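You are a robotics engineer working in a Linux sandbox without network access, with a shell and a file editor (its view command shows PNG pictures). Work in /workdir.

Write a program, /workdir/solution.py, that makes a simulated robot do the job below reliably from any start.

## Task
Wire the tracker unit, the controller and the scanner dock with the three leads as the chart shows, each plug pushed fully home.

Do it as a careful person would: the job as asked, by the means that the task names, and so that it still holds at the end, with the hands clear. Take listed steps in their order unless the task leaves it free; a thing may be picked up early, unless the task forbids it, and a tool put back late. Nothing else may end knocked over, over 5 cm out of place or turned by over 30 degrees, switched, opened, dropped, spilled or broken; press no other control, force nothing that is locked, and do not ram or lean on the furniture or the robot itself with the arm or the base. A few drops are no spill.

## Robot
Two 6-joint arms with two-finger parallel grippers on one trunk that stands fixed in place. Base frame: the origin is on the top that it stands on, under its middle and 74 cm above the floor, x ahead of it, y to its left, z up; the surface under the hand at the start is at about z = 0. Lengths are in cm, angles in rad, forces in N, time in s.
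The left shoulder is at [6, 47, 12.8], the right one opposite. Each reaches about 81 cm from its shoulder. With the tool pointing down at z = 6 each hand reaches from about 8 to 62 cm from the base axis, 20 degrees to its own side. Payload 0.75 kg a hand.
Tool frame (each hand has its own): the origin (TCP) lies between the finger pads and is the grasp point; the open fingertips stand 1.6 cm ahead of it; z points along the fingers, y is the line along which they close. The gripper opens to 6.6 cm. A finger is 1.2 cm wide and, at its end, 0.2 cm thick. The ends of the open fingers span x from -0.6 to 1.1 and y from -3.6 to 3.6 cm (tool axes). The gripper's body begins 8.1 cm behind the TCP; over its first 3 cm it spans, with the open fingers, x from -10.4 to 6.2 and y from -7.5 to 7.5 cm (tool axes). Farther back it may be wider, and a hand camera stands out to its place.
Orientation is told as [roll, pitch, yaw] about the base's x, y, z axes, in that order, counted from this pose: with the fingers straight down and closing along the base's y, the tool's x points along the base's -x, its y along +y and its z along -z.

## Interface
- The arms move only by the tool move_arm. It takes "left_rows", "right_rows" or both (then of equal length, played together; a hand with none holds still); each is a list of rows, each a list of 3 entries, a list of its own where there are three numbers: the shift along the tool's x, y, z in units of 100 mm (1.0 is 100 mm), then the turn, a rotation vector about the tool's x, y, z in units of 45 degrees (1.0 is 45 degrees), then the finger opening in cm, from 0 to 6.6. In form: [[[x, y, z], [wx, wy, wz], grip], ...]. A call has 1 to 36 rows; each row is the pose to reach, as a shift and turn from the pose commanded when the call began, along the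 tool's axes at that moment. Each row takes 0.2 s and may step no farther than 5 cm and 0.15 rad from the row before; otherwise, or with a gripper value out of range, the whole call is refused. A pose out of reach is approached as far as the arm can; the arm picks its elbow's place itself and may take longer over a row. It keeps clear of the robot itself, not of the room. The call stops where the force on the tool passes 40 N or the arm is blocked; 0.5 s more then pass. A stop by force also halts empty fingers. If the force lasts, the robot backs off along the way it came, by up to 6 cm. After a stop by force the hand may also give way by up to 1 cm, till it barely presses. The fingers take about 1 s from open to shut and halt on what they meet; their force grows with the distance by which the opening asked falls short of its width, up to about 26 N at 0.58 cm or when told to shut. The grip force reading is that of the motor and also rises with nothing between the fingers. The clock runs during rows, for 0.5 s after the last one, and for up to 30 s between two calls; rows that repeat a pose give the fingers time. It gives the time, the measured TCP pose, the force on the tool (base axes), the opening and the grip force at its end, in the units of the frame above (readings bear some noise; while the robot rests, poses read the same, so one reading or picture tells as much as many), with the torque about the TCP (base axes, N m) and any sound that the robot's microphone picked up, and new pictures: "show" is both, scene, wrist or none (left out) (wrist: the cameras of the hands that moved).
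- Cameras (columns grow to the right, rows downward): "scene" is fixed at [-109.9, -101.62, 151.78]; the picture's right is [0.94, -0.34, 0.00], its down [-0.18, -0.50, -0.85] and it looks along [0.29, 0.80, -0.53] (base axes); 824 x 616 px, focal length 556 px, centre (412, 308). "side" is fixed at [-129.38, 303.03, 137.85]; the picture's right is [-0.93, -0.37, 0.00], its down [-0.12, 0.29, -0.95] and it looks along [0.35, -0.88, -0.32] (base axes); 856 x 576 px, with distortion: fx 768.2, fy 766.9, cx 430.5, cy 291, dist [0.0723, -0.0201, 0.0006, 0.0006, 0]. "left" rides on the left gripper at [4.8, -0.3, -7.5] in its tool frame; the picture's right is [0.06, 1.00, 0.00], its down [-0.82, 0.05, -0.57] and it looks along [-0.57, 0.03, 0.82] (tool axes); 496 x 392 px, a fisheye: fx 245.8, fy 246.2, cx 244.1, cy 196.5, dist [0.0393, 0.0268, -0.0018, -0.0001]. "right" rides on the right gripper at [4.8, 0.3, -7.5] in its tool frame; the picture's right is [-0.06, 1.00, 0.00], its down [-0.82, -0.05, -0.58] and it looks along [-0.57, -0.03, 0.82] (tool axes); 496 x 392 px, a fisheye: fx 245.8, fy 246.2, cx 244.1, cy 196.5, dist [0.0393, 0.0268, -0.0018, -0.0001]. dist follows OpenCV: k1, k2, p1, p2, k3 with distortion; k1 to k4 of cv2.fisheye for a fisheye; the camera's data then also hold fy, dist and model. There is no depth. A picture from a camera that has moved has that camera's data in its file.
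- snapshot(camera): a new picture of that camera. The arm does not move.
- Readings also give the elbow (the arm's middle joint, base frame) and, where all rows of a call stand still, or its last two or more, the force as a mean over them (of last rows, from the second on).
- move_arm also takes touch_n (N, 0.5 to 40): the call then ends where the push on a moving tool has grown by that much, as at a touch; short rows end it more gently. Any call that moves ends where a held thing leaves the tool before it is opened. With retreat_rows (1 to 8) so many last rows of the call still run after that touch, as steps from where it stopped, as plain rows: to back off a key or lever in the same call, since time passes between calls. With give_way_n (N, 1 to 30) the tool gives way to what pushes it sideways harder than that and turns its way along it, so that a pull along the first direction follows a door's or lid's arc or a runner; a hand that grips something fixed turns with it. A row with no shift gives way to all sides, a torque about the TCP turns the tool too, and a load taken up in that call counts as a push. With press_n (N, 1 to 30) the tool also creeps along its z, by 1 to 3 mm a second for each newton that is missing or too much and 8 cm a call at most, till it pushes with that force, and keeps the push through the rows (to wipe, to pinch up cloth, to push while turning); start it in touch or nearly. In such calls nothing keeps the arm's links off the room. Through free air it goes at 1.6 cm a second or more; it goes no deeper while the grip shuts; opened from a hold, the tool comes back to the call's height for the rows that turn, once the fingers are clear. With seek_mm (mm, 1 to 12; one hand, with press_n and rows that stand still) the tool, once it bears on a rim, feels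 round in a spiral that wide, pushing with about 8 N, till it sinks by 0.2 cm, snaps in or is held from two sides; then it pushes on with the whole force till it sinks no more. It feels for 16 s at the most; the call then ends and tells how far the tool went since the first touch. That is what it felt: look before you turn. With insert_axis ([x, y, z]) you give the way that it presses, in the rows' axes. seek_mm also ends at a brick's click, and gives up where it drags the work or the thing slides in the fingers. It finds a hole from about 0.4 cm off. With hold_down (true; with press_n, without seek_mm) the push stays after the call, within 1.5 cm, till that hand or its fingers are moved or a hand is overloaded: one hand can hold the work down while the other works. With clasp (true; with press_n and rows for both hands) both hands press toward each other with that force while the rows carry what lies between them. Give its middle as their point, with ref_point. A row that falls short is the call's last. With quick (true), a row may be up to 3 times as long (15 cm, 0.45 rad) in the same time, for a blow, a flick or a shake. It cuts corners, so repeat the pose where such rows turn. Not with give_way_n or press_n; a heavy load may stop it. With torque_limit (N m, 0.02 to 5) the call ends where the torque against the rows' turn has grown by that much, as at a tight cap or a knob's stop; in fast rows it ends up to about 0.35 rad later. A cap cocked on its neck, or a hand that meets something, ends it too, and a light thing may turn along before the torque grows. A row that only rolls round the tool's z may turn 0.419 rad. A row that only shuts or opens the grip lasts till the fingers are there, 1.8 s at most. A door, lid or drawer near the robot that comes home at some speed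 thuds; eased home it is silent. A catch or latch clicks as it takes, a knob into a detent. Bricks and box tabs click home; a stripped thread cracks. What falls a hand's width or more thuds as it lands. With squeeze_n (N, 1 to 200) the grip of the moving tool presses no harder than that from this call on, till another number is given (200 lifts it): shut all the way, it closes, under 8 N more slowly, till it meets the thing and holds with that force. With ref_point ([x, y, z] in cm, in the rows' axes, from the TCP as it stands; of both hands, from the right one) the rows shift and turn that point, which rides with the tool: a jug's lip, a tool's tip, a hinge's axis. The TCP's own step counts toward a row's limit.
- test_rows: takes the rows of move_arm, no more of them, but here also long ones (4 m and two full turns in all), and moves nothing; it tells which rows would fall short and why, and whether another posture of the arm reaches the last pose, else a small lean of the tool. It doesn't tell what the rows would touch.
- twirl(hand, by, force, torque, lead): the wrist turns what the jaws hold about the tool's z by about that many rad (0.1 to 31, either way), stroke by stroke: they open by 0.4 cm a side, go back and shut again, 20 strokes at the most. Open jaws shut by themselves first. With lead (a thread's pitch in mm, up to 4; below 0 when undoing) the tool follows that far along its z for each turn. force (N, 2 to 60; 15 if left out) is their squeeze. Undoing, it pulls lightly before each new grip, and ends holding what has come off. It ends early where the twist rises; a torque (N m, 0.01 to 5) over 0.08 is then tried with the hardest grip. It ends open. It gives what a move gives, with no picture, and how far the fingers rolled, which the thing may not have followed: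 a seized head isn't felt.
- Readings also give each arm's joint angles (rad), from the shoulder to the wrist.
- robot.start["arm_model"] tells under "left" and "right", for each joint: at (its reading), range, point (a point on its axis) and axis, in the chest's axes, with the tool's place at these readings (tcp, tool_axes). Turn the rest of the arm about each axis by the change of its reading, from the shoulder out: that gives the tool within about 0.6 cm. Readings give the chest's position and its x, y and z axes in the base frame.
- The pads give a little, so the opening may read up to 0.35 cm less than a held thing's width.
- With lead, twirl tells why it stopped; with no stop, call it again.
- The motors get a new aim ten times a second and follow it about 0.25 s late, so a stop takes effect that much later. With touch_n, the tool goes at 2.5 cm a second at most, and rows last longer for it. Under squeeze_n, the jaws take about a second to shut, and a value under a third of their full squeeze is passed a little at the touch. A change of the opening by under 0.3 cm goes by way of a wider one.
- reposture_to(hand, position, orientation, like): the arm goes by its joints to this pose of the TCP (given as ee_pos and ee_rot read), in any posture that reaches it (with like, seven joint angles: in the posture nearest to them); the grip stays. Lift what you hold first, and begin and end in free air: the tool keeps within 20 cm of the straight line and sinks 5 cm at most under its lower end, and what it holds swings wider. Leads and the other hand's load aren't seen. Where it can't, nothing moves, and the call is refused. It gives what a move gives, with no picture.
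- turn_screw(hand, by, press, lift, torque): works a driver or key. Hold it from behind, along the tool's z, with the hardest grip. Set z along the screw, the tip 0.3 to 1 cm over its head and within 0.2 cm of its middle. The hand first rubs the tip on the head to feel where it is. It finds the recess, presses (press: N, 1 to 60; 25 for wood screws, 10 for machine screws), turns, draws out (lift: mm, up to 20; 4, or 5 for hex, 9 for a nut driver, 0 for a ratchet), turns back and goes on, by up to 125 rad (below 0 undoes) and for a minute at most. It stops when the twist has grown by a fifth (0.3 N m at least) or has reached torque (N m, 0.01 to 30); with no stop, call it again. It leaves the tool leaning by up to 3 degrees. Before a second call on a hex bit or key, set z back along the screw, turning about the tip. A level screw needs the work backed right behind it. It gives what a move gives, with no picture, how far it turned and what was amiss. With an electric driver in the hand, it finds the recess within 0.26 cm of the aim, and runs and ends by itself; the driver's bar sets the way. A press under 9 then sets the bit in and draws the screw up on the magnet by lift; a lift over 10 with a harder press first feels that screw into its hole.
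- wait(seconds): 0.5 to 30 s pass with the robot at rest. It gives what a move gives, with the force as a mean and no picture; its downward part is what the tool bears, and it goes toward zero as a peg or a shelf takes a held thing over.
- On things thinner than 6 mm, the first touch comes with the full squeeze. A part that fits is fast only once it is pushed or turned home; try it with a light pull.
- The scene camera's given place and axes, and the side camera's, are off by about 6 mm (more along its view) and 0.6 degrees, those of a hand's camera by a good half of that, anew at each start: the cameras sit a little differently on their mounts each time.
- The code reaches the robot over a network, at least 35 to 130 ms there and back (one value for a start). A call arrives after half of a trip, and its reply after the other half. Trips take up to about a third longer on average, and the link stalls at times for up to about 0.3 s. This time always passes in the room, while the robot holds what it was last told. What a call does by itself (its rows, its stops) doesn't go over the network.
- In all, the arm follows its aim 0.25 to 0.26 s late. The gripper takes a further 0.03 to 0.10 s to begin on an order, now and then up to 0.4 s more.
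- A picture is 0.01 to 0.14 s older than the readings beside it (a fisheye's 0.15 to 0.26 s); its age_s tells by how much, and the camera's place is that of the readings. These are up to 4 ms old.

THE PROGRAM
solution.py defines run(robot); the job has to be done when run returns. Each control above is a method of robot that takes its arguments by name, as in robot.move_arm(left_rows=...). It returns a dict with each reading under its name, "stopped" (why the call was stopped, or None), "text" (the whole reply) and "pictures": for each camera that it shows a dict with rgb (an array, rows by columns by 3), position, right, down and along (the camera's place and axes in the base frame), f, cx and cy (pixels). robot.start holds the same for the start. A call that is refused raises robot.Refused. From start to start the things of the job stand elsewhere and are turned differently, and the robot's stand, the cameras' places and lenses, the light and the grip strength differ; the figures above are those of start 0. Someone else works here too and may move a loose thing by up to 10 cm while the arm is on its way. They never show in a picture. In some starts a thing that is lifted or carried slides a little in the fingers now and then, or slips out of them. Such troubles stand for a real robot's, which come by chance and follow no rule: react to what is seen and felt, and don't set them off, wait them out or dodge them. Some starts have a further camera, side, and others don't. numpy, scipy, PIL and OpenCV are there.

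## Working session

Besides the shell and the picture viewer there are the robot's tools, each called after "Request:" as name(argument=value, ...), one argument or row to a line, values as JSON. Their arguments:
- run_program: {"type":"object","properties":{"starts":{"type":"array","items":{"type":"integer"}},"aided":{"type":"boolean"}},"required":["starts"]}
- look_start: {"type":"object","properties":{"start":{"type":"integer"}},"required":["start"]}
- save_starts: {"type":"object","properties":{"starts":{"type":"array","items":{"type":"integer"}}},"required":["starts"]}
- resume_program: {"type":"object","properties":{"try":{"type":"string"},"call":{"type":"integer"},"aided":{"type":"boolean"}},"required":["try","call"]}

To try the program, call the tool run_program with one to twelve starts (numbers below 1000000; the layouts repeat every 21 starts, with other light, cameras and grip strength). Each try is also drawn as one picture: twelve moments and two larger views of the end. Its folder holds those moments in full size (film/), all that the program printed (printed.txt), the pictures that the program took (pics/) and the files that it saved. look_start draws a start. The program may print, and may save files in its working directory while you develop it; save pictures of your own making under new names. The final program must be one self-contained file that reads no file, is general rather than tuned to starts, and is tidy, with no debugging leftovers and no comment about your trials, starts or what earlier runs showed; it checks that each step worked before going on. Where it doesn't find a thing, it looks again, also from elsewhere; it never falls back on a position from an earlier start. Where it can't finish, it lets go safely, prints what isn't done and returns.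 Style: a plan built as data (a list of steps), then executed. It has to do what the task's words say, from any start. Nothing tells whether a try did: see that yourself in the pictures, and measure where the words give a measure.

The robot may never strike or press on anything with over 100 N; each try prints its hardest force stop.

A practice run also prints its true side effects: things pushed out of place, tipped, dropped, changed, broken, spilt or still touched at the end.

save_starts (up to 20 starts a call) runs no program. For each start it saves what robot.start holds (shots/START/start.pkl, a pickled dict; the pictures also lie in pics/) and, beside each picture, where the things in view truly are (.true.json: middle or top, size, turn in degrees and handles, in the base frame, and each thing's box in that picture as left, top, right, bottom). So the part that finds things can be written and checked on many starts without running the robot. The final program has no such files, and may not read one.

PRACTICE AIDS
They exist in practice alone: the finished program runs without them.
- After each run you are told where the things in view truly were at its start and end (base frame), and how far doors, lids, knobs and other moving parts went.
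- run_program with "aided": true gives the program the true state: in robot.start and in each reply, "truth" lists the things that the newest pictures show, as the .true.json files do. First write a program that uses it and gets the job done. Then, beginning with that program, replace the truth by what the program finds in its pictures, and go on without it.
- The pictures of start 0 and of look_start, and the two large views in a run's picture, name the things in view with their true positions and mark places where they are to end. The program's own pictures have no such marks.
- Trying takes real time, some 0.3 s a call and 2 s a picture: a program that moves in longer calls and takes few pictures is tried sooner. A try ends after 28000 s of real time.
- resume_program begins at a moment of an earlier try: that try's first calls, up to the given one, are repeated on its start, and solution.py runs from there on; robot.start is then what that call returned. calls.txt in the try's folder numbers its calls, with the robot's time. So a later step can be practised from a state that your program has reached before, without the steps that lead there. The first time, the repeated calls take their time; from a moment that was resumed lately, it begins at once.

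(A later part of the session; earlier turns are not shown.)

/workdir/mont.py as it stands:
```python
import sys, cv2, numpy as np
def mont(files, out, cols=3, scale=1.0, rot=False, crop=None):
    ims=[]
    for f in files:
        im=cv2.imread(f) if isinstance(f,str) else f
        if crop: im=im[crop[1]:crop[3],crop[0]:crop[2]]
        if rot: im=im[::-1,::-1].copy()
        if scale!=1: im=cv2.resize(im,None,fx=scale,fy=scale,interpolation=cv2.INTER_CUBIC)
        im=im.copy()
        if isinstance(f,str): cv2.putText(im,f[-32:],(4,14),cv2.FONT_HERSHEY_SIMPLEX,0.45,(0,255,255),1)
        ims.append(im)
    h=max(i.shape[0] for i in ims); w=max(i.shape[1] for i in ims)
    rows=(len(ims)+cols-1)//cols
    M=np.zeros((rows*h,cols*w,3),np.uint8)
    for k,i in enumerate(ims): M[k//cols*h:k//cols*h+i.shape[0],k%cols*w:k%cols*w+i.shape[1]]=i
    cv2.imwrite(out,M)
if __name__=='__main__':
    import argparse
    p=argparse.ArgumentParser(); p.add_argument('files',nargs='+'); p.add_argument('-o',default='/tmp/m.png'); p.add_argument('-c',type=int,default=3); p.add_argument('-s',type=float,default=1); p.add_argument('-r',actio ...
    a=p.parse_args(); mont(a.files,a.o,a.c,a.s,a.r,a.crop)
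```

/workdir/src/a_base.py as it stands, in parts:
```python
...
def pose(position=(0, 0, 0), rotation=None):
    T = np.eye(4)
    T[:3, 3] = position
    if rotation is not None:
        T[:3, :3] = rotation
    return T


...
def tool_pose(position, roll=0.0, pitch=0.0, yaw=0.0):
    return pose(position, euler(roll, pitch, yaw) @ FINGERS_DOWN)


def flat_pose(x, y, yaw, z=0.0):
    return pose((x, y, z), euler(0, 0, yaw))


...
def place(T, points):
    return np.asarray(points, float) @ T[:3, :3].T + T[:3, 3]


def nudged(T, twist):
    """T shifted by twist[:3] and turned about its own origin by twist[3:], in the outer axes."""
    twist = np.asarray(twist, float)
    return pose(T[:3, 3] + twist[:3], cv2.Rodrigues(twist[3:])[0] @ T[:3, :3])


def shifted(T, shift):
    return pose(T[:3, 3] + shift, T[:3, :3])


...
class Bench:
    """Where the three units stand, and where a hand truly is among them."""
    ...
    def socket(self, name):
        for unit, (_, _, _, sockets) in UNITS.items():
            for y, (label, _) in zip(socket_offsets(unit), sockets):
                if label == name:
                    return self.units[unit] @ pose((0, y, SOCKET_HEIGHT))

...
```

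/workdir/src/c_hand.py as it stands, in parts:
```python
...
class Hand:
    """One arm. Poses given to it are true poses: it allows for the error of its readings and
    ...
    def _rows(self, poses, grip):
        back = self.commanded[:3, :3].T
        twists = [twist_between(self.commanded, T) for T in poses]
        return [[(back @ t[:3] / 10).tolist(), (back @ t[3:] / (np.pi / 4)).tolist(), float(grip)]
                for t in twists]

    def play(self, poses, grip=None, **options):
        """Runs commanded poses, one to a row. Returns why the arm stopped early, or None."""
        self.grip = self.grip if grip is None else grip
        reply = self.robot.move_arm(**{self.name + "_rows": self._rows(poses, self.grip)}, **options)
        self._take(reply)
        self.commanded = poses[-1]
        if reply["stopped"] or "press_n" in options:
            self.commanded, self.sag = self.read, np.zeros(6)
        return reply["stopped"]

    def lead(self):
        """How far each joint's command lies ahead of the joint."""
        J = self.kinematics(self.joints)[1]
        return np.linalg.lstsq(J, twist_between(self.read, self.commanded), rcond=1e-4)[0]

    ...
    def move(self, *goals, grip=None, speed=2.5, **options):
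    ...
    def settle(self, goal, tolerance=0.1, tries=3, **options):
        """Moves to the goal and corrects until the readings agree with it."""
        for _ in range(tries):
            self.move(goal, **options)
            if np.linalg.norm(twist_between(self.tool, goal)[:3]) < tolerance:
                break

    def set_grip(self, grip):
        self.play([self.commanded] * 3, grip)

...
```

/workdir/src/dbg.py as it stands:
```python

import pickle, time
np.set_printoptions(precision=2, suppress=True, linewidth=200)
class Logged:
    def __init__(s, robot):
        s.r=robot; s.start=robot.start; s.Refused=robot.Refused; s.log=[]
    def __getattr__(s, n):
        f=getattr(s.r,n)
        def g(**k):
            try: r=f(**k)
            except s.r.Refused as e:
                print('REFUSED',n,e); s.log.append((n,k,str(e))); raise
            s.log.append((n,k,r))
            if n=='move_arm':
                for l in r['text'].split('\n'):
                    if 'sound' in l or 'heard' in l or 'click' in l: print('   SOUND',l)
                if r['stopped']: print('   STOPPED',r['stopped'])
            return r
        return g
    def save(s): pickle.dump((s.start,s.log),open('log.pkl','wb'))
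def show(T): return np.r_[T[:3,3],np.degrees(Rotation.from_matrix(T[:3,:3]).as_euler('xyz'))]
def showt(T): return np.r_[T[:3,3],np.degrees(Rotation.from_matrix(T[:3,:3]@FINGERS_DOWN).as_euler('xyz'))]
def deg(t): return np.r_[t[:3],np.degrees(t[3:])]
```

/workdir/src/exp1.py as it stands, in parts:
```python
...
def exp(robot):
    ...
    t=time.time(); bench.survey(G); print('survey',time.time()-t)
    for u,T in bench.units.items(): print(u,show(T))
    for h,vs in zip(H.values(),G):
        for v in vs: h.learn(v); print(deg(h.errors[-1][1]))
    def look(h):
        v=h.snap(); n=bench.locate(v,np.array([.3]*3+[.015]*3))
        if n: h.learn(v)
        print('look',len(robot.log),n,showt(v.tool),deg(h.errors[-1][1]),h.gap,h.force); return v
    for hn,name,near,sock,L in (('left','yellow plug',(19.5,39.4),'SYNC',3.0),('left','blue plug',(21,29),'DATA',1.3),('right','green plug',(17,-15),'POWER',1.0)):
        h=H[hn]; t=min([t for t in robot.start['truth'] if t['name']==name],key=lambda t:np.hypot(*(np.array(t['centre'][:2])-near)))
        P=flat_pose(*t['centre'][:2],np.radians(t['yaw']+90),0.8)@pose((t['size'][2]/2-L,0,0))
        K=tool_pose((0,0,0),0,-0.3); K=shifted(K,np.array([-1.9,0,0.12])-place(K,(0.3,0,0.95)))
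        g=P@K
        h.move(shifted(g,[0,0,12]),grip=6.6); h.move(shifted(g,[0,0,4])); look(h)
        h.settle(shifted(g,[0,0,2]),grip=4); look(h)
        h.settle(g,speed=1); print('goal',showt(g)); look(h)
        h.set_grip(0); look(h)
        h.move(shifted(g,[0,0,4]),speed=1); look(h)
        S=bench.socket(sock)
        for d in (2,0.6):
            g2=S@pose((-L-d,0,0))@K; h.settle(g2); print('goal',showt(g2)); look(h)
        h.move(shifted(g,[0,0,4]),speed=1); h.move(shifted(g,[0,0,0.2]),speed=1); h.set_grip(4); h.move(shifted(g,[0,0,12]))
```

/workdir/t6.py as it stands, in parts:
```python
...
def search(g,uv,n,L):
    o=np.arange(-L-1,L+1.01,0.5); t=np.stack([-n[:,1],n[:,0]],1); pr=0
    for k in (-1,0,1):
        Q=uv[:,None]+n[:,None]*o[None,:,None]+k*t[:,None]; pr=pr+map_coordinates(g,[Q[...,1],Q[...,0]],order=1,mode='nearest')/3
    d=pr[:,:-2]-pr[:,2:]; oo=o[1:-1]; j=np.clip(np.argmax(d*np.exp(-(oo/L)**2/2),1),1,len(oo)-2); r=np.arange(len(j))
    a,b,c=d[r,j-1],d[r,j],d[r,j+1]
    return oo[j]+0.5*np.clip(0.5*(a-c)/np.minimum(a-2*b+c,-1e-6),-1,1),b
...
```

```bash
cd /workdir; python3 - <<'E'
import pickle
st,log=pickle.load(open('runs/005_start1/log.pkl','rb'))
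for i in (15,16,18,24): print(i,log[i][0],[k for k in log[i][2]] if i==15 else '', '\n'.join(l for l in log[i][2]['text'].split('\n') if not l.startswith('right') and not l.startswith('chest')),'\n')
print(log[17][2]['text'],list(log[17][2]))
E
```

```text
15 move_arm ['stopped', 'text', 'time_s', 'left_ee_pos', 'left_ee_rot', 'left_ft_force', 'left_mean force', 'left_moment', 'left_finger_gap', 'left_finger_force', 'left_joint angles', 'left_elbow', 'right_ee_pos', 'right_ee_rot', 'right_ft_force', 'right_mean force', 'right_moment', 'right_finger_gap', 'right_finger_force', 'right_joint angles', 'right_elbow', "left joints allow a turn about the tool's z of", 'chest position', 'chest axes', 'head pan, tilt', 'truth', 'pictures'] time_s: 31.1
left_ee_pos: [17.89, 38.87, 14.31]
left_ee_rot: [-0.056, -0.324, -0.058]
left_ft_force: [1.3, -1.0, 2.0]
left_mean force: [1.41, -0.06, 1.39]
left_moment: [0.04, 0.07, -0.04]
left_finger_gap: 6.6
left_finger_force: 0.1
left_joint angles: [0.867, -0.963, 0.0, 2.588, -0.202, 1.257, 0.836]
left_elbow: [-7.67, 63.18, 34.71]
left joints allow a turn about the tool's z of: [3.84, -2.094]
head pan, tilt: [0.134, 1.201] 

16 move_arm  time_s: 32.6
left_ee_pos: [17.9, 38.97, 8.33]
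left_ee_rot: [-0.044, -0.309, -0.052]
left_ft_force: [-0.9, 0.1, 1.8]
left_moment: [0.01, 0.02, 0.0]
left_finger_gap: 6.6
left_finger_force: 0.1
left_joint angles: [0.859, -0.89, 0.0, 2.765, -0.222, 1.03, 0.892]
left_elbow: [-6.93, 61.64, 36.05]
left hand out of reach, approached as far as the arm can: row 4 (row 4: the arm would meet the robot's body; short by 2.2 cm and 0.0 rad)
left joints allow a turn about the tool's z of: [0.873, 0.0]
head pan, tilt: [0.134, 1.201] 

18 move_arm  time_s: 34.1
left_ee_pos: [17.94, 39.05, 8.22]
left_ee_rot: [-0.038, -0.313, -0.042]
left_ft_force: [0.9, 0.4, 1.8]
left_moment: [-0.02, 0.01, -0.04]
left_finger_gap: 4.01
left_finger_force: 0.0
left_joint angles: [0.869, -0.89, 0.0, 2.768, -0.234, 1.031, 0.918]
left_elbow: [-6.57, 61.83, 36.7]
left hand out of reach, approached as far as the arm can: row 1 (row 1: the arm would meet the robot's body; short by 1.4 cm and 0.017 rad)
left joints allow a turn about the tool's z of: [1.047, 0.0]
head pan, tilt: [0.134, 1.201] 

24 move_arm  time_s: 43.4
left_ee_pos: [18.1, 39.84, 8.02]
left_ee_rot: [-0.009, -0.311, -0.035]
left_ft_force: [0.8, -0.7, 0.4]
left_mean force: [0.41, -0.05, 1.66]
left_moment: [0.02, 0.02, 0.01]
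left_finger_gap: 4.01
left_finger_force: 0.1
left_joint angles: [0.846, -0.883, 0.0, 2.773, -0.251, 1.042, 0.915]
left_elbow: [-6.95, 61.65, 36.66]
left joints allow a turn about the tool's z of: [0.873, 0.0]
head pan, tilt: [0.134, 1.201] 

taken ['stopped', 'text', 'taken', 'truth', 'pictures']
```

```bash
cd /workdir; cat > src/exp2.py <<'E'
def run(robot):
    robot=Logged(robot)
    try: exp(robot)
    finally: robot.save()
import re
def exp(robot):
    bench=Bench(); H={n:Hand(robot,n,bench) for n in ('left','right')}
    H['right'].move(tool_pose((25,-45,28)))
    h=H['left']; h.move(tool_pose((28,32,20)))
    first=True
    def scan(c,b,z,roll,pitch,yaw,rs):
        nonlocal first
        P=[tool_pose((c[0]+r*np.cos(b),c[1]+r*np.sin(b),z),roll,pitch,yaw) for r in rs]
        r=robot.test_rows(left_rows=h._rows(P,3.5))
        if first: print(r); first=False
        m=re.search(r'rows? (\d+)',r['text'])
        return (rs[int(m.group(1))-1] if m else 0), ('b' if 'body' in r['text'] else 'o')
    rs=np.arange(25,7.4,-0.5)
    for z,yaw,pitches in ((1.9,0,(-.45,-.3,-.15,0,.15,.3,.5)),(5.9,0,(-.4,-.3,-.2,-.1)),(1.9,0.8,(0,.3)),(1.9,-0.8,(0,.3))):
        for p in pitches:
            print('base z',z,'yaw',yaw,'pitch',p,[ '%.1f%s'%scan((6,47),np.radians(b),z,0,p,yaw,rs) for b in (-90,-70,-50,-30,-10,10,30)])
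    rs=np.arange(22,4.4,-0.5)
    for p in (-.3,-.15,0,.2,.4):
        print('mast pitch',p,[ '%.1f%s'%scan((0,0),np.radians(b),1.9,0,p,0,rs) for b in (90,70,50,25,0,-25,-50)])
E
cat src/a_base.py src/c_hand.py src/dbg.py src/exp2.py > solution.py; python3 -c "import solution"
```

```text
(no output)
```

Request:
run_program(
  starts=[1],
)

```text
start 1: the program ran to its end; ended at 21 s after 142 calls; force stops 0; side effects: none; picture: runs/006_start1/film.png
truly, at the start (base frame, cm): blue lead middle [8.7, 20.9, 0.3]; blue plug middle [21.1, 28.8, 0.8], turned -112.0 degrees; blue plug middle [12.1, 6.6, 0.8], turned -112.0 degrees; green lead middle [10.3, -3.4, 0.9]; green plug middle [20.0, 7.9, 0.8], turned -98.0 degrees; green plug middle [16.7, -14.9, 0.8], turned -98.0 degrees; yellow lead middle [1.5, 3.4, 0.3]; yellow plug middle [19.5, 39.4, 0.8], turned -94.0 degrees; yellow plug middle [14.6, -34.5, 0.8], turned -94.0 degrees; wiring chart middle [55.5, 0.5, 13.3], turned -91.0 degrees; lead carton middle [59.0, -37.0, 3.5], turned -96.0 degrees
truly, at the end (base frame, cm): blue lead middle [8.7, 20.9, 0.3]; blue plug middle [21.1, 28.8, 0.8], turned -112.0 degrees; blue plug middle [12.1, 6.6, 0.8], turned -112.0 degrees; green lead middle [10.3, -3.4, 0.9]; green plug middle [20.0, 7.9, 0.8], turned -98.0 degrees; green plug middle [16.7, -14.9, 0.8], turned -98.0 degrees; yellow lead middle [1.5, 3.4, 0.3]; yellow plug middle [19.5, 39.4, 0.8], turned -94.0 degrees; yellow plug middle [14.6, -34.5, 0.8], turned -94.0 degrees; lead carton middle [59.0, -37.0, 3.5], turned -96.0 degrees; wiring chart middle [55.5, 0.5, 13.3], turned -91.0 degrees
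{'stopped': None, 'text': "left hand would fall short: row 16, 17, 18, 19, 20, 21, 22, 23, 24, 25, 26, 27, 28, 29, 30, 31, 32, 33, 34, 35, 36 (row 16: the arm would meet the robot's body; short by 0.6 cm and 0.0 rad; no clear posture reaches the last pose from here)", 'left hand would fall short': "row 16, 17, 18, 19, 20, 21, 22, 23, 24, 25, 26, 27, 28, 29, 30, 31, 32, 33, 34, 35, 36 (row 16: the arm would meet the robot's body; short by 0.6 cm and 0.0 rad; no clear posture reaches the last pose from here)", 'pictures': {}}
base z 1.9 yaw 0 pitch -0.45 ['17.5b', '18.0b', '19.5b', '18.0b', '19.5b', '20.0b', '19.0b']
base z 1.9 yaw 0 pitch -0.3 ['17.5b', '17.5b', '18.0b', '17.5b', '19.0b', '19.0b', '18.5b']
base z 1.9 yaw 0 pitch -0.15 ['17.5b', '16.0b', '17.5b', '16.0b', '17.0b', '17.5b', '17.0b']
base z 1.9 yaw 0 pitch 0 ['16.5b', '16.0b', '17.0b', '15.0b', '13.5b', '13.0b', '15.5b']
base z 1.9 yaw 0 pitch 0.15 ['16.5b', '16.0b', '16.5b', '14.0b', '12.5b', '12.5b', '14.5b']
base z 1.9 yaw 0 pitch 0.3 ['16.0b', '16.0b', '16.0b', '13.0b', '12.0b', '11.5b', '13.5b']
base z 1.9 yaw 0 pitch 0.5 ['16.5b', '15.5b', '15.0b', '12.5b', '11.5b', '11.0b', '13.0b']
base z 5.9 yaw 0 pitch -0.4 ['16.0b', '16.0b', '17.0b', '15.0b', '14.0b', '14.0b', '16.0b']
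base z 5.9 yaw 0 pitch -0.3 ['16.0b', '15.5b', '16.5b', '14.5b', '13.5b', '13.0b', '15.0b']
base z 5.9 yaw 0 pitch -0.2 ['16.0b', '15.5b', '16.0b', '14.5b', '13.0b', '12.5b', '14.5b']
base z 5.9 yaw 0 pitch -0.1 ['16.0b', '15.0b', '16.0b', '14.0b', '12.5b', '12.0b', '14.5b']
base z 1.9 yaw 0.8 pitch 0 ['16.5b', '16.0b', '17.0b', '17.0b', '16.5b', '16.5b', '14.5b']
base z 1.9 yaw 0.8 pitch 0.3 ['18.5b', '17.0b', '17.0b', '17.0b', '15.5b', '15.0b', '13.0b']
base z 1.9 yaw -0.8 pitch 0 ['15.0b', '15.0b', '13.5b', '14.0b', '16.0b', '16.5b', '17.5b']
base z 1.9 yaw -0.8 pitch 0.3 ['14.0b', '13.0b', '11.5b', '12.5b', '14.5b', '15.0b', '17.5b']
mast pitch -0.3 ['10.5b', '11.0b', '10.5b', '10.0b', '11.0b', '8.0b', '22.0o']
mast pitch -0.15 ['10.5b', '11.0b', '10.0b', '9.0b', '9.5b', '7.5b', '22.0o']
mast pitch 0 ['10.5b', '10.5b', '9.0b', '8.0b', '7.5b', '7.0b', '22.0o']
mast pitch 0.2 ['10.0b', '10.0b', '8.5b', '6.5b', '5.0b', '6.5b', '22.0o']
mast pitch 0.4 ['10.0b', '10.0b', '8.5b', '6.0b', '4.5b', '22.0o', '22.0o']
```

```bash
cd /workdir; python3 - <<'E'
import re
s=open('src/c_hand.py').read()
s=s.replace('''        if reply["stopped"] or "press_n" in options:
            self.commanded, self.sag = self.read, np.zeros(6)
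        return reply["stopped"]
''','''        stopped = reply["stopped"] or ("out of reach" if "out of reach" in reply["text"] else None)
        if stopped or "press_n" in options:
            self.commanded, self.sag = self.read, np.zeros(6)
        return stopped
''')
open('src/c_hand.py','w').write(s)
s=open('src/exp1.py').read()
s=s.replace("(('left','yellow plug',(19.5,39.4),'SYNC',3.0),('left','blue plug',(21,29),'DATA',1.3),('right','green plug',(17,-15),'POWER',1.0))","(('left','blue plug',(23,35),'DATA',1.3),('right','yellow plug',(21,-21),'TRIGGER',3.0),('right','green plug',(18,-3),'SENSOR',1.0))")
s=s[:s.index("        h.move(shifted(g,[0,0,4]),speed=1); h.move")]+'''        for d in np.linspace(0,L+1.5,6):
            g3=S@pose((-L+d,0,0))@K; h.play([nudged(h.commanded,np.r_[S[:3,0]*(0.6 if d==0 else (L+1.5)/5)*k/3,0,0,0]) for k in (1,2,3,3,3)]); print('cmd',showt(g3),h.lead()*1000); look(h)
        h.play([nudged(h.commanded,np.r_[-S[:3,0]*1.0,0,0,0])]*3); look(h)
        h.set_grip(3.5); look(h); h.move(shifted(h.tool,[-1.5,0,5]),speed=1); look(h); h.move(shifted(h.tool,[0,0,8]))
'''
open('src/exp1.py','w').write(s)
E
cat src/a_base.py src/c_hand.py src/dbg.py src/exp1.py > solution.py; python3 -c "import solution"
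```

```text
(no output)
```

Request:
run_program(
  starts=[5],
  aided=true,
)

```text
start 5: the program crashed; ended at 46 s after 31 calls; force stops 0; side effects: none; picture: runs/007_start5/film.png
truly, at the start (base frame, cm): blue lead middle [11.8, 26.3, 0.3]; blue plug middle [23.5, 35.2, 0.8], turned -108.0 degrees; blue plug middle [16.3, 12.3, 0.8], turned -108.0 degrees; green lead middle [6.7, -11.0, 0.3]; green plug middle [18.5, -3.1, 0.8], turned -110.0 degrees; green plug middle [10.5, -24.7, 0.8], turned -111.0 degrees; yellow lead middle [5.4, 15.7, 0.3]; yellow plug middle [21.0, 52.7, 0.8], turned -90.0 degrees; yellow plug middle [20.9, -21.4, 0.8], turned -90.0 degrees; wiring chart middle [61.2, 5.8, 13.3], turned -89.0 degrees
truly, at the end (base frame, cm): blue lead middle [12.1, 26.1, 0.3]; blue plug middle [24.1, 33.3, 0.8], turned -116.0 degrees; blue plug middle [16.3, 12.3, 0.8], turned -108.0 degrees; green lead middle [6.7, -11.0, 0.3]; green plug middle [18.5, -3.1, 0.8], turned -110.0 degrees; green plug middle [10.5, -24.7, 0.8], turned -111.0 degrees; yellow lead middle [5.4, 15.7, 0.3]; yellow plug middle [21.0, 52.7, 0.8], turned -90.0 degrees; yellow plug middle [20.9, -21.4, 0.8], turned -90.0 degrees; lead carton middle [59.0, -37.0, 3.5], turned -96.0 degrees
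[  4.95  -0.32  -7.33 -35.29   0.03  86.26]
[  4.78   0.08  -7.03 -35.04  -0.18  93.74]
survey 3.0280158519744873
tracker unit [27.99 36.79  0.    0.    0.    0.65]
controller [28.39  5.53  0.    0.    0.    0.78]
scanner dock [ 28.82 -25.71   0.     0.     0.     0.79]
[ 0.04  0.06  0.38 -0.42 -2.48  1.59]
[-0.06 -0.3   0.2  -1.2  -2.49  0.88]
[-0.06 -0.25  0.15 -1.3  -2.4   1.23]
[ 0.07  0.27 -0.39  1.95  2.18 -2.56]
[ 0.04  0.13 -0.37  1.51  2.05 -3.01]
[-0.03  0.1  -0.34  1.47  2.18 -2.71]
look 18 59 [ 22.81  35.68   5.26   1.56 -15.16 -19.31] [-0.25  0.32 -0.15  0.98 -1.78  0.45] 6.58 [-0.2  0.2  1.7]
look 22 53 [ 23.02  35.36   3.58  -0.25 -16.48 -18.2 ] [-0.26  0.22 -0.24  0.82 -1.69  0.16] 4.0 [-1.4 -1.7  0.6]
goal [ 23.08  35.34   1.92  -0.   -17.19 -18.  ]
look 26 48 [ 23.1   35.23   2.06  -0.07 -18.18 -17.98] [-0.26  0.14 -0.32  0.75 -2.31  0.05] 4.0 [-0.5  0.1 -2.6]
look 28 63 [ 23.06  35.2    2.08  -0.01 -18.37 -17.94] [-0.31  0.16 -0.33  0.79 -2.52  0.23] 1.69 [-0.2 -1.5  0.3]
look 30 113 [ 23.08  35.48   6.03   0.02 -16.84 -17.5 ] [-0.28  0.31 -0.18  1.14 -1.56  0.66] 0.0 [-2.6  1.  -2.1]
   STOPPED stopped in row 1 (left hand): the held thing left the tool; the commanded pose is now the measured one
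Traceback (most recent call last):
  File "solution.py", line 587, in run
    try: exp(robot)
         ~~~^^^^^^^
  File "solution.py", line 621, in exp
    g2=S@pose((-L-d,0,0))@K; h.settle(g2); print('goal',showt(g2)); look(h)
                             ~~~~~~~~^^^^
  File "solution.py", line 543, in settle
    self.move(goal, **options)
    ~~~~~~~~~^^^^^^^^^^^^^^^^^
  File "solution.py", line 534, in move
    raise Trouble(f"the {self.name} hand was stopped: {stopped}")
<run_path>.Trouble: the left hand was stopped: stopped in row 1 (left hand): the held thing left the tool; the commanded pose is now the measured one
```

```bash
cd /workdir; python3 mont.py -r -c 4 -o /tmp/a.png $(ls runs/007_start5/pics/*.png | grep -v 000_ | tail -8); python3 - <<'E'
import pickle
st,log=pickle.load(open('runs/007_start5/log.pkl','rb'))
for i in (26,28,30): r=log[i][2]; print(i,log[i][0],r['left_finger_gap'],r['left_finger_force'],r['time_s'],[l for l in r['text'].split('\n') if not l.startswith('right') and not l.startswith('chest') and not l.startswith('left_')])
for i in (25,27,29): print([t for t in log[i][2]['truth'] if t['name']=='blue plug'])
E
```

```text
26 move_arm 1.69 25.9 43.4 ['time_s: 43.4', "left joints allow a turn about the tool's z of: [3.491, -2.443]"]
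28 move_arm 0.0 19.7 45.4 ['time_s: 45.4', "left joints allow a turn about the tool's z of: [3.491, -2.618]"]
30 move_arm 0.0 20.6 46.5 ['time_s: 46.5', "left joints allow a turn about the tool's z of: [3.491, -2.618]", 'stopped in row 1 (left hand): the held thing left the tool; the commanded pose is now the measured one']
[{'name': 'blue plug', 'centre': [23.5, 35.2, 0.8], 'size': [1.8, 1.6, 5.5], 'yaw': -108.0, 'tilt': 90, 'foot_top_z': [0.0, 1.6]}, {'name': 'blue plug', 'centre': [16.3, 12.3, 0.8], 'size': [1.8, 1.6, 5.5], 'yaw': -108.0, 'tilt': 90, 'foot_top_z': [0.0, 1.6]}]
[{'name': 'blue plug', 'centre': [23.5, 34.7, 0.8], 'size': [1.8, 1.6, 5.5], 'yaw': -109.0, 'tilt': 90, 'foot_top_z': [0.0, 1.6]}, {'name': 'blue plug', 'centre': [16.3, 12.3, 0.8], 'size': [1.8, 1.6, 5.5], 'yaw': -108.0, 'tilt': 90, 'foot_top_z': [0.0, 1.6]}]
[{'name': 'blue plug', 'centre': [24.1, 33.3, 0.8], 'size': [1.8, 1.6, 5.5], 'yaw': -116.0, 'tilt': 90, 'foot_top_z': [0.0, 1.6]}, {'name': 'blue plug', 'centre': [16.3, 12.3, 0.8], 'size': [1.8, 1.6, 5.5], 'yaw': -108.0, 'tilt': 90, 'foot_top_z': [0.0, 1.6]}]
```

View /tmp/a.png

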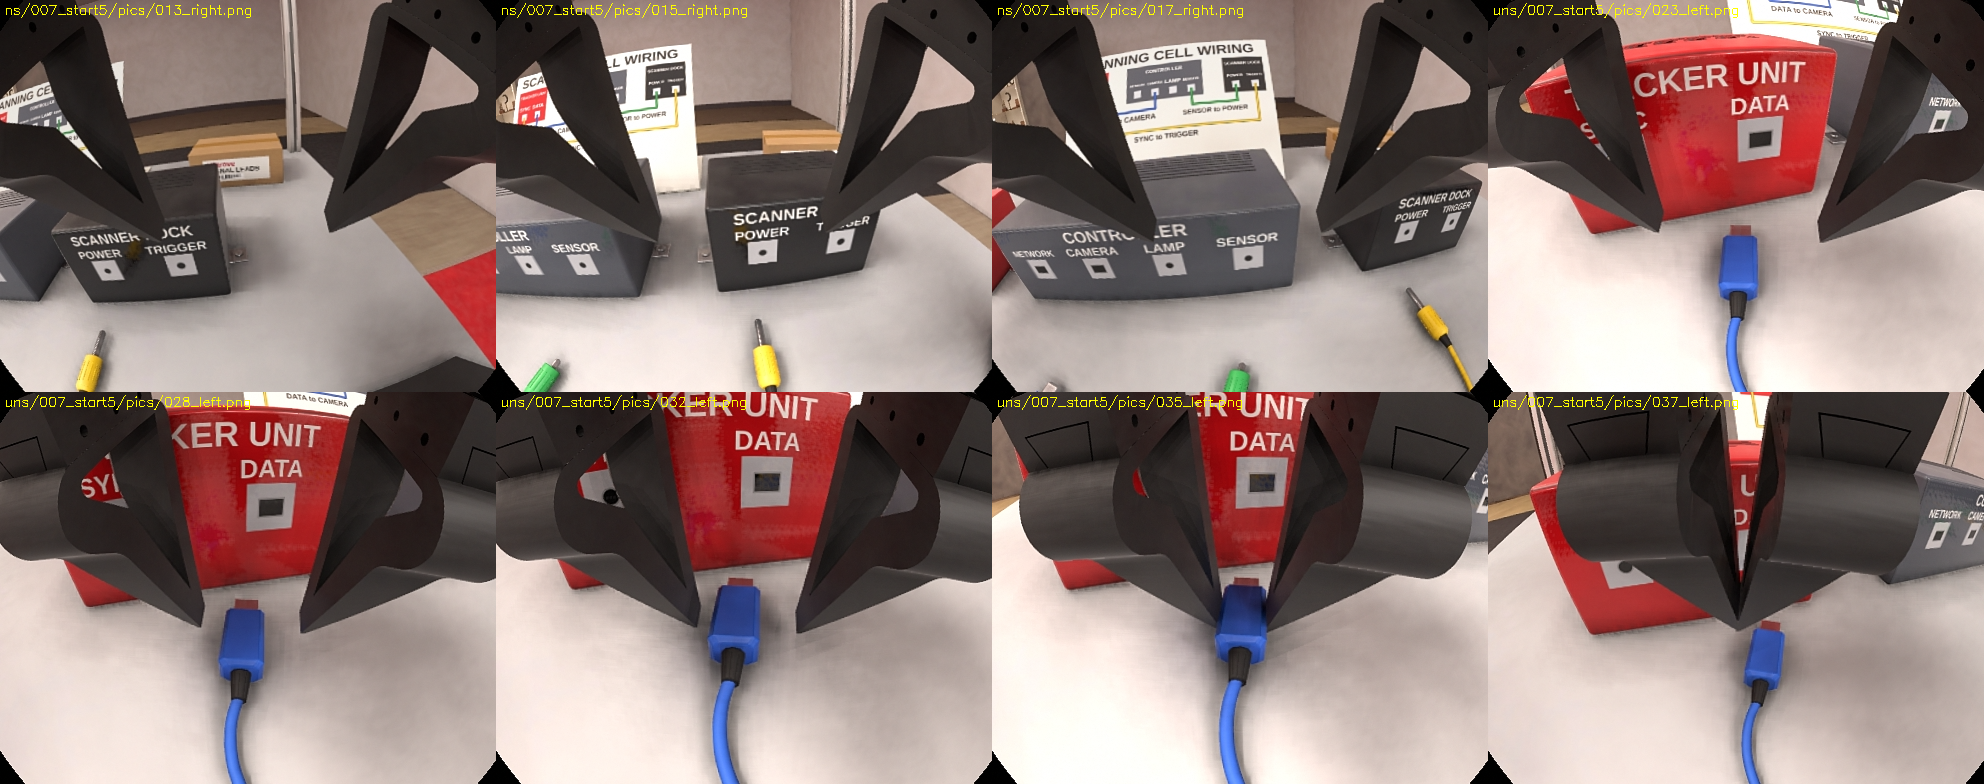

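```bash
cd /workdir; python3 - <<'E'
s=open('src/exp1.py').read()
i=s.index("    for hn,name,near")
s=s[:i]+'''    def one(hn,name,near,sock,L):
        h=H[hn]; tr=[r for n,k,r in robot.log if n=='snapshot'][-1]['truth'] if one.again else robot.start['truth']
        t=min([t for t in tr if t['name']==name],key=lambda t:np.hypot(*(np.array(t['centre'][:2])-near)))
        P=flat_pose(*t['centre'][:2],np.radians(t['yaw']+90),0.8)@pose((t['size'][2]/2-L,0,0))
        K=tool_pose((0,0,0),0,-0.3); K=shifted(K,np.array([-1.7,0,0.0])-place(K,(0.3,0,0.95)))
        g=P@K
        h.move(shifted(g,[0,0,12]),grip=6.6); h.move(shifted(g,[0,0,4]))
        h.settle(shifted(g,[0,0,2]),grip=4); look(h)
        h.settle(g,speed=1); print('goal',showt(g)); look(h)
        h.set_grip(0); look(h)
        h.move(shifted(g,[0,0,1]),speed=.4); look(h)
        h.move(shifted(g,[0,0,4]),speed=1); look(h)
        S=bench.socket(sock)
        for d in (2,0.6):
            g2=S@pose((-L-d,0,0))@K; h.settle(g2); print('goal',showt(g2)); look(h)
        for d in np.linspace(0,L+1.5,6):
            g3=S@pose((-L+d,0,0))@K; h.play([nudged(h.commanded,np.r_[S[:3,0]*(0.6 if d==0 else (L+1.5)/5)*k/3,0,0,0]) for k in (1,2,3,3,3)]); print('cmd',showt(g3),h.lead()*1000); look(h)
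        h.play([nudged(h.commanded,np.r_[-S[:3,0]*1.0,0,0,0])]*3); look(h)
        h.set_grip(3.5); look(h); h.move(shifted(h.tool,[-1.5,0,5]),speed=1); look(h); h.move(shifted(h.tool,[0,0,8]))
    for a in (('left','blue plug',(23,35),'DATA',1.3),('right','yellow plug',(21,-21),'TRIGGER',3.0),('right','green plug',(18,-3),'SENSOR',1.0)):
        for k in range(3):
            one.again=k>0
            try: print('=====',a); one(*a); break
            except Trouble as e:
                print(e); h=H[a[0]]; h.move(shifted(h.tool,[0,0,6]),grip=6.6); look(h)
'''
open('src/exp1.py','w').write(s)
E
cat src/a_base.py src/c_hand.py src/dbg.py src/exp1.py > solution.py; python3 -c "import solution"
```

```text
(no output)
```

Request:
run_program(
  starts=[5],
  aided=true,
)

```text
start 5: the program ran to its end; ended at 160 s after 141 calls; force stops 0; side effects: none; picture: runs/008_start5/film.png
truly, at the start (base frame, cm): blue lead middle [11.8, 26.3, 0.3]; blue plug middle [23.5, 35.2, 0.8], turned -108.0 degrees; blue plug middle [16.3, 12.3, 0.8], turned -108.0 degrees; green lead middle [6.7, -11.0, 0.3]; green plug middle [18.5, -3.1, 0.8], turned -110.0 degrees; green plug middle [10.5, -24.7, 0.8], turned -111.0 degrees; yellow lead middle [5.4, 15.7, 0.3]; yellow plug middle [21.0, 52.7, 0.8], turned -90.0 degrees; yellow plug middle [20.9, -21.4, 0.8], turned -90.0 degrees; wiring chart middle [61.2, 5.8, 13.3], turned -89.0 degrees
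truly, at the end (base frame, cm): blue lead middle [12.6, 24.2, 0.3]; blue plug middle [25.6, 32.5, 0.8], turned -106.0 degrees; blue plug middle [16.2, 12.0, 0.8], turned -93.0 degrees; green lead middle [10.9, -11.7, 0.3]; green plug middle [25.6, -4.9, 0.8], turned -106.0 degrees; green plug middle [10.1, -24.9, 0.8], turned -115.0 degrees; yellow lead middle [10.0, 9.8, 0.3]; yellow plug middle [20.5, 52.6, 0.8], turned -65.0 degrees; yellow plug middle [24.8, -31.5, 0.8], turned -107.0 degrees; wiring chart middle [61.2, 5.8, 13.3], turned -89.0 degrees
2  -0.49  0.84  0.44 -3.7 ] 4.01 [ 0.4 -0.6 -3.2]
goal [ 18.41  -3.07   1.8    0.   -17.19 -20.  ]
look 108 48 [ 18.52  -3.06   1.68   0.28 -17.85 -19.81] [ 0.1   0.24 -0.61  0.83 -0.42 -3.93] 4.01 [-1.5 -3.3  0. ]
look 110 37 [ 18.58  -3.04   1.63   0.16 -18.14 -19.98] [ 0.12  0.24 -0.68  0.79 -0.71 -3.97] 1.46 [-1.5 -2.4  4.2]
look 112 38 [ 18.28  -3.15   2.36   0.11 -17.8  -20.32] [ 0.01  0.24 -0.69  0.81 -0.85 -3.78] 1.45 [-1.2 -0.6 -3.8]
look 114 63 [ 18.12  -3.15   5.94  -0.6  -16.08 -18.98] [-0.19  0.21 -0.49  0.96  0.38 -3.33] 1.45 [-0.1  0.  -3.9]
goal [ 23.84  -5.04   5.8    0.   -17.19   0.77]
look 118 121 [ 23.81  -4.94   6.09   0.6  -15.12   0.89] [-0.05  0.28 -0.3   1.27  1.73 -3.19] 1.45 [-1.2 -2.3 -0.4]
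goal [ 25.24  -5.02   5.8    0.   -17.19   0.77]
look 122 117 [ 25.24  -4.87   5.8    0.39 -17.29   0.6 ] [-0.08  0.24 -0.3   1.33  1.85 -3.24] 1.45 [-0.9 -3.2 -0.3]
cmd [ 25.84  -5.01   5.8    0.   -17.19   0.77] [ -7.54   9.18 -11.11   6.21  -2.21 -11.59]
look 124 111 [ 25.76  -4.84   5.81   0.21 -17.17   0.66] [-0.06  0.25 -0.3   1.37  1.85 -3.28] 1.45 [-1.5 -3.5 -0.3]
cmd [ 26.34  -5.     5.8    0.   -17.19   0.77] [-15.41   9.14 -11.45   3.1   -3.32 -12.78]
look 126 109 [ 25.89  -4.7    5.79   0.2  -16.94   0.94] [-0.04  0.25 -0.29  1.35  1.92 -3.29] 1.45 [-3.4 -5.3  0. ]
cmd [ 26.84  -5.     5.8    0.   -17.19   0.77] [-24.3    9.94 -11.27  -2.1   -7.82 -11.55]
look 128 111 [ 25.9   -4.56   5.8    0.1  -16.62   1.39] [-0.06  0.27 -0.29  1.35  1.97 -3.25] 1.45 [-5.8 -4.8  0.5]
cmd [ 27.34  -4.99   5.8    0.   -17.19   0.77] [-34.39   9.02 -11.28  -7.1   -9.67 -11.21]
look 130 107 [ 25.91  -4.39   5.73   0.02 -16.36   1.88] [-0.03  0.26 -0.29  1.31  1.95 -3.23] 1.45 [-8.  -6.   0.8]
cmd [ 27.84  -4.98   5.8    0.   -17.19   0.77] [-43.11   9.18 -13.31 -11.    -9.65 -12.34]
look 132 99 [ 25.92  -4.26   5.65   0.01 -16.16   2.19] [-0.06  0.26 -0.3   1.31  1.92 -3.27] 1.45 [-9.3 -7.9  0.7]
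cmd [ 28.34  -4.98   5.8    0.   -17.19   0.77] [-51.63   7.64 -12.26 -17.92 -13.3  -10.39]
look 134 93 [ 25.93  -4.09   5.56  -0.07 -15.89   2.64] [-0.06  0.28 -0.31  1.33  1.81 -3.22] 1.45 [-11.8  -7.1   1.4]
look 136 94 [ 25.93  -4.06   5.56   0.16 -15.79   1.98] [-0.05  0.28 -0.3   1.29  1.9  -3.33] 1.45 [-5.6  1.3  0. ]
look 138 100 [ 27.55  -4.67   5.64   0.06 -16.53   0.57] [-0.06  0.27 -0.31  1.29  1.92 -3.3 ] 3.51 [ 0.3  2.9 -0.2]
look 140 201 [ 25.93  -4.77  10.31  -0.82 -15.91   1.12] [-0.06  0.28 -0.3   1.3   2.15 -3.04] 3.56 [-0.6  0.1 -2.2]
```

```bash
cd /workdir; tail -n +13 runs/008_start5/printed.txt | head -75
```

```text
===== ('left', 'blue plug', (23, 35), 'DATA', 1.3)
look 21 50 [ 22.7   35.56   2.87   1.87 -15.32 -20.2 ] [-0.27  0.24 -0.27  0.82 -2.21  0.19] 3.97 [0.5 0.5 1. ]
goal [ 23.27  35.28   1.8   -0.   -17.19 -18.  ]
look 25 52 [ 23.27  35.11   1.98  -0.09 -17.77 -18.19] [-0.29  0.14 -0.29  0.82 -2.33  0.14] 3.97 [-1.  1. -3.]
look 27 63 [ 23.36  35.02   2.08  -0.24 -17.85 -18.03] [-0.29  0.17 -0.3   0.78 -2.39  0.12] 1.71 [ 0.2  0.6 -0.8]
look 29 53 [ 23.25  35.28   2.9   -0.05 -16.77 -17.49] [-0.3   0.22 -0.26  0.91 -2.13  0.24] 1.71 [-1.1 -0.2 -3.7]
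look 31 84 [ 23.29  35.38   5.83  -0.01 -16.44 -18.01] [-0.24  0.32 -0.17  1.14 -1.46  0.59] 1.71 [-0.5 -1.1 -2.7]
goal [ 23.05  32.98   5.8   -0.   -17.19   0.68]
look 35 80 [ 23.11  32.89   5.7   -0.09 -17.21   0.5 ] [-0.16  0.12 -0.08  0.53 -2.02  0.47] 1.71 [0.8 0.2 0.3]
goal [ 24.45  33.     5.8   -0.   -17.19   0.68]
look 39 64 [ 24.57  33.04   5.95  -0.41 -17.32   0.69] [-0.19  0.15 -0.09  0.67 -1.85  0.36] 1.71 [ 2.5 -3.2 -0.3]
cmd [ 25.05  33.     5.8   -0.   -17.19   0.68] [-2.8   7.06 -7.83  0.57  5.04 -0.82]
look 41 59 [ 24.92  33.4    5.84  -0.25 -17.17   0.54] [-0.21  0.21 -0.07  0.66 -1.64  0.33] 1.71 [-2.7  0.2  0.4]
cmd [ 25.61  33.01   5.8   -0.   -17.19   0.68] [ -5.65   5.84 -10.22   0.4    2.77  -2.2 ]
look 43 58 [ 25.34  33.44   5.73  -0.23 -17.18   0.39] [-0.21  0.2  -0.08  0.45 -1.88  0.23] 1.71 [-2.9  1.6 -1.1]
cmd [ 26.17  33.02   5.8   -0.   -17.19   0.68] [-11.16   8.48 -15.64  -3.41   1.35  -5.21]
look 45 56 [ 25.66  33.45   5.6    0.08 -16.67   0.4 ] [-0.18  0.2  -0.11  0.74 -1.65  0.32] 1.71 [-6.5  1.9  0.1]
cmd [ 26.73  33.02   5.8   -0.   -17.19   0.68] [-22.77   6.35 -19.05 -16.87  -7.8   -9.49]
look 47 63 [ 25.66  33.4    5.42  -0.02 -15.76   0.41] [-0.22  0.25 -0.09  0.55 -1.72  0.15] 1.71 [-13.2   1.9   2.1]
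cmd [ 27.29  33.03   5.8   -0.   -17.19   0.68] [-34.18   2.2  -25.36 -26.35 -11.4   -6.47]
look 49 57 [ 25.72  33.32   5.13   0.53 -14.86   0.06] [-0.21  0.24 -0.09  0.79 -1.68  0.38] 1.71 [-20.    1.6   3.3]
cmd [ 27.85  33.04   5.8   -0.   -17.19   0.68] [-47.54   2.17 -31.15 -33.57 -18.89 -12.14]
look 51 58 [ 25.74  33.26   4.94   0.7  -14.18  -0.24] [-0.22  0.25 -0.1   0.72 -1.75  0.22] 1.71 [-25.6   3.2   5.2]
look 53 53 [ 25.72  33.25   5.     0.52 -14.48   0.48] [-0.24  0.23 -0.14  0.8  -1.76  0.27] 1.71 [-7.4 -3.1 -3.6]
look 55 79 [ 26.57  33.41   5.47   0.25 -16.38   0.3 ] [-0.21  0.17 -0.11  0.8  -1.37  0.41] 3.51 [ 0.3  0.5 -2.4]
look 57 146 [ 24.99  33.56  10.45   0.61 -16.42   0.61] [-0.09  0.28 -0.04  0.99 -1.69  0.88] 3.51 [ 0.2  0.  -3.4]
===== ('right', 'yellow plug', (21, -21), 'TRIGGER', 3.0)
look 62 50 [ 19.89 -21.38   3.61   0.13 -19.03  -0.36] [ 0.15  0.11 -0.54  1.64  0.04 -3.17] 4.02 [0.6 0.8 2.6]
goal [ 19.81 -21.4    1.8    0.   -17.19   0.  ]
look 66 44 [ 19.9  -21.37   1.6   -0.2  -18.29   0.23] [ 0.25  0.15 -0.69  1.49 -1.05 -3.2 ] 4.02 [0.3 0.5 1.6]
look 68 46 [ 19.91 -21.22   1.37  -1.24 -18.9   -1.31] [ 0.3   0.37 -0.81  0.77 -1.81 -4.85] 1.43 [ 0.6 -0.4  3.1]
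look 70 46 [ 19.68 -21.3    2.92   0.24 -17.03   0.05] [ 0.05  0.21 -0.67  1.31 -1.   -3.64] 1.43 [-0.7  0.3 -2.7]
look 72 57 [ 19.52 -21.43   5.89  -0.39 -15.9   -0.12] [-0.08  0.31 -0.47  1.04  0.24 -3.88] 1.43 [ 1.6  0.7 -2.3]
goal [ 22.18 -29.57   5.8    0.   -17.19   0.82]
look 76 43 [ 22.17 -29.43   6.28   0.43 -16.07   0.83] [ 0.06  0.37 -0.38  1.42  0.79 -3.61] 1.43 [-0.6  0.3 -2.4]
goal [ 23.58 -29.55   5.8    0.   -17.19   0.82]
look 80 35 [ 23.67 -29.77   5.7    0.12 -16.9    0.54] [ 0.12  0.31 -0.35  1.82  1.06 -3.57] 1.43 [-1.1 -1.9 -0.1]
cmd [ 24.18 -29.54   5.8    0.   -17.19   0.82] [-18.92  15.57 -17.67  -2.02   1.07 -17.1 ]
look 82 36 [ 23.82 -29.63   5.49  -0.64 -16.68   0.98] [ 0.15  0.35 -0.35  1.37  0.87 -3.8 ] 1.43 [-7.4 -1.8  0.7]
cmd [ 25.08 -29.52   5.8    0.   -17.19   0.82] [-38.5   13.73 -25.44 -22.37  -7.31 -16.13]
look 84 39 [ 23.84 -29.56   5.19  -0.72 -15.34   1.37] [ 0.1   0.36 -0.32  1.57  0.97 -3.79] 1.43 [-17.1  -4.2   1.3]
cmd [ 25.98 -29.51   5.8    0.   -17.19   0.82] [-54.57   9.19 -36.36 -36.32 -12.99 -14.48]
look 86 37 [ 23.99 -29.6    4.76  -1.58 -14.03   1.81] [ 0.12  0.4  -0.32  1.29  1.07 -4.03] 1.43 [-23.1  -3.2   0.2]
cmd [ 26.88 -29.5    5.8    0.   -17.19   0.82] [-65.28  -1.76 -43.65 -51.67 -16.32  -9.35]
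look 88 36 [ 24.23 -29.62   4.35  -1.92 -12.19   1.93] [ 0.11  0.4  -0.26  1.42  1.61 -4.31] 1.43 [-28.3  -3.9  -2.3]
cmd [ 27.78 -29.49   5.8    0.   -17.19   0.82] [-65.84  -8.57 -46.37 -55.74 -17.46  -5.85]
look 90 35 [ 24.92 -29.61   4.13  -2.19 -11.36   2.04] [ 0.11  0.43 -0.25  1.42  1.87 -4.33] 1.43 [-29.6  -3.2  -6.2]
cmd [ 28.68 -29.47   5.8    0.   -17.19   0.82] [-66.21  -5.73 -50.23 -57.84 -19.69  -2.31]
look 92 28 [ 25.74 -29.62   4.03  -2.07 -10.96   2.5 ] [ 0.2   0.42 -0.31  1.51  2.06 -3.96] 1.44 [-28.3  -3.9  -7.1]
look 94 29 [ 25.88 -29.55   4.17  -1.76 -11.27   1.19] [ 0.28  0.44 -0.33  1.41  2.11 -3.97] 1.43 [-16.7   3.5  -8.8]
look 96 71 [ 27.6  -29.61   5.29  -0.62 -15.73   1.28] [ 0.21  0.4  -0.31  1.52  1.38 -3.75] 3.53 [ 0.1  0.2 -3.3]
look 98 95 [ 26.02 -29.54  10.24   0.01 -15.28   1.82] [ 0.15  0.45 -0.3   1.71  1.79 -3.39] 3.53 [-0.5  0.  -2.7]
===== ('right', 'green plug', (18, -3), 'SENSOR', 1.0)
look 105 52 [ 18.25  -3.21   3.79  -0.8  -18.   -20.14] [ 0.01  0.2  -0.49  0.84  0.44 -3.7 ] 4.01 [ 0.4 -0.6 -3.2]
goal [ 18.41  -3.07   1.8    0.   -17.19 -20.  ]
look 108 48 [ 18.52  -3.06   1.68   0.28 -17.85 -19.81] [ 0.1   0.24 -0.61  0.83 -0.42 -3.93] 4.01 [-1.5 -3.3  0. ]
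look 110 37 [ 18.58  -3.04   1.63   0.16 -18.14 -19.98] [ 0.12  0.24 -0.68  0.79 -0.71 -3.97] 1.46 [-1.5 -2.4  4.2]
look 112 38 [ 18.28  -3.15   2.36   0.11 -17.8  -20.32] [ 0.01  0.24 -0.69  0.81 -0.85 -3.78] 1.45 [-1.2 -0.6 -3.8]
look 114 63 [ 18.12  -3.15   5.94  -0.6  -16.08 -18.98] [-0.19  0.21 -0.49  0.96  0.38 -3.33] 1.45 [-0.1  0.  -3.9]
goal [ 23.84  -5.04   5.8    0.   -17.19   0.77]
look 118 121 [ 23.81  -4.94   6.09   0.6  -15.12   0.89] [-0.05  0.28 -0.3   1.27  1.73 -3.19] 1.45 [-1.2 -2.3 -0.4]
goal [ 25.24  -5.02   5.8    0.   -17.19   0.77]
look 122 117 [ 25.24  -4.87   5.8    0.39 -17.29   0.6 ] [-0.08  0.24 -0.3   1.33  1.85 -3.24] 1.45 [-0.9 -3.2 -0.3]
cmd [ 25.84  -5.01   5.8    0.   -17.19   0.77] [ -7.54   9.18 -11.11   6.21  -2.21 -11.59]
look 124 111 [ 25.76  -4.84   5.81   0.21 -17.17   0.66] [-0.06  0.25 -0.3   1.37  1.85 -3.28] 1.45 [-1.5 -3.5 -0.3]
cmd [ 26.34  -5.     5.8    0.   -17.19   0.77] [-15.41   9.14 -11.45   3.1   -3.32 -12.78]
look 126 109 [ 25.89  -4.7    5.79   0.2  -16.94   0.94] [-0.04  0.25 -0.29  1.35  1.92 -3.29] 1.45 [-3.4 -5.3  0. ]
cmd [ 26.84  -5.     5.8    0.   -17.19   0.77] [-24.3    9.94 -11.27  -2.1   -7.82 -11.55]
look 128 111 [ 25.9   -4.56   5.8    0.1  -16.62   1.39] [-0.06  0.27 -0.29  1.35  1.97 -3.25] 1.45 [-5.8 -4.8  0.5]
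cmd [ 27.34  -4.99   5.8    0.   -17.19   0.77] [-34.39   9.02 -11.28  -7.1   -9.67 -11.21]
look 130 107 [ 25.91  -4.39   5.73   0.02 -16.36   1.88] [-0.03  0.26 -0.29  1.31  1.95 -3.23] 1.45 [-8.  -6.   0.8]
cmd [ 27.84  -4.98   5.8    0.   -17.19   0.77] [-43.11   9.18 -13.31 -11.    -9.65 -12.34]
look 132 99 [ 25.92  -4.26   5.65   0.01 -16.16   2.19] [-0.06  0.26 -0.3   1.31  1.92 -3.27] 1.45 [-9.3 -7.9  0.7]
cmd [ 28.34  -4.98   5.8    0.   -17.19   0.77] [-51.63   7.64 -12.26 -17.92 -13.3  -10.39]
look 134 93 [ 25.93  -4.09   5.56  -0.07 -15.89   2.64] [-0.06  0.28 -0.31  1.33  1.81 -3.22] 1.45 [-11.8  -7.1   1.4]
```

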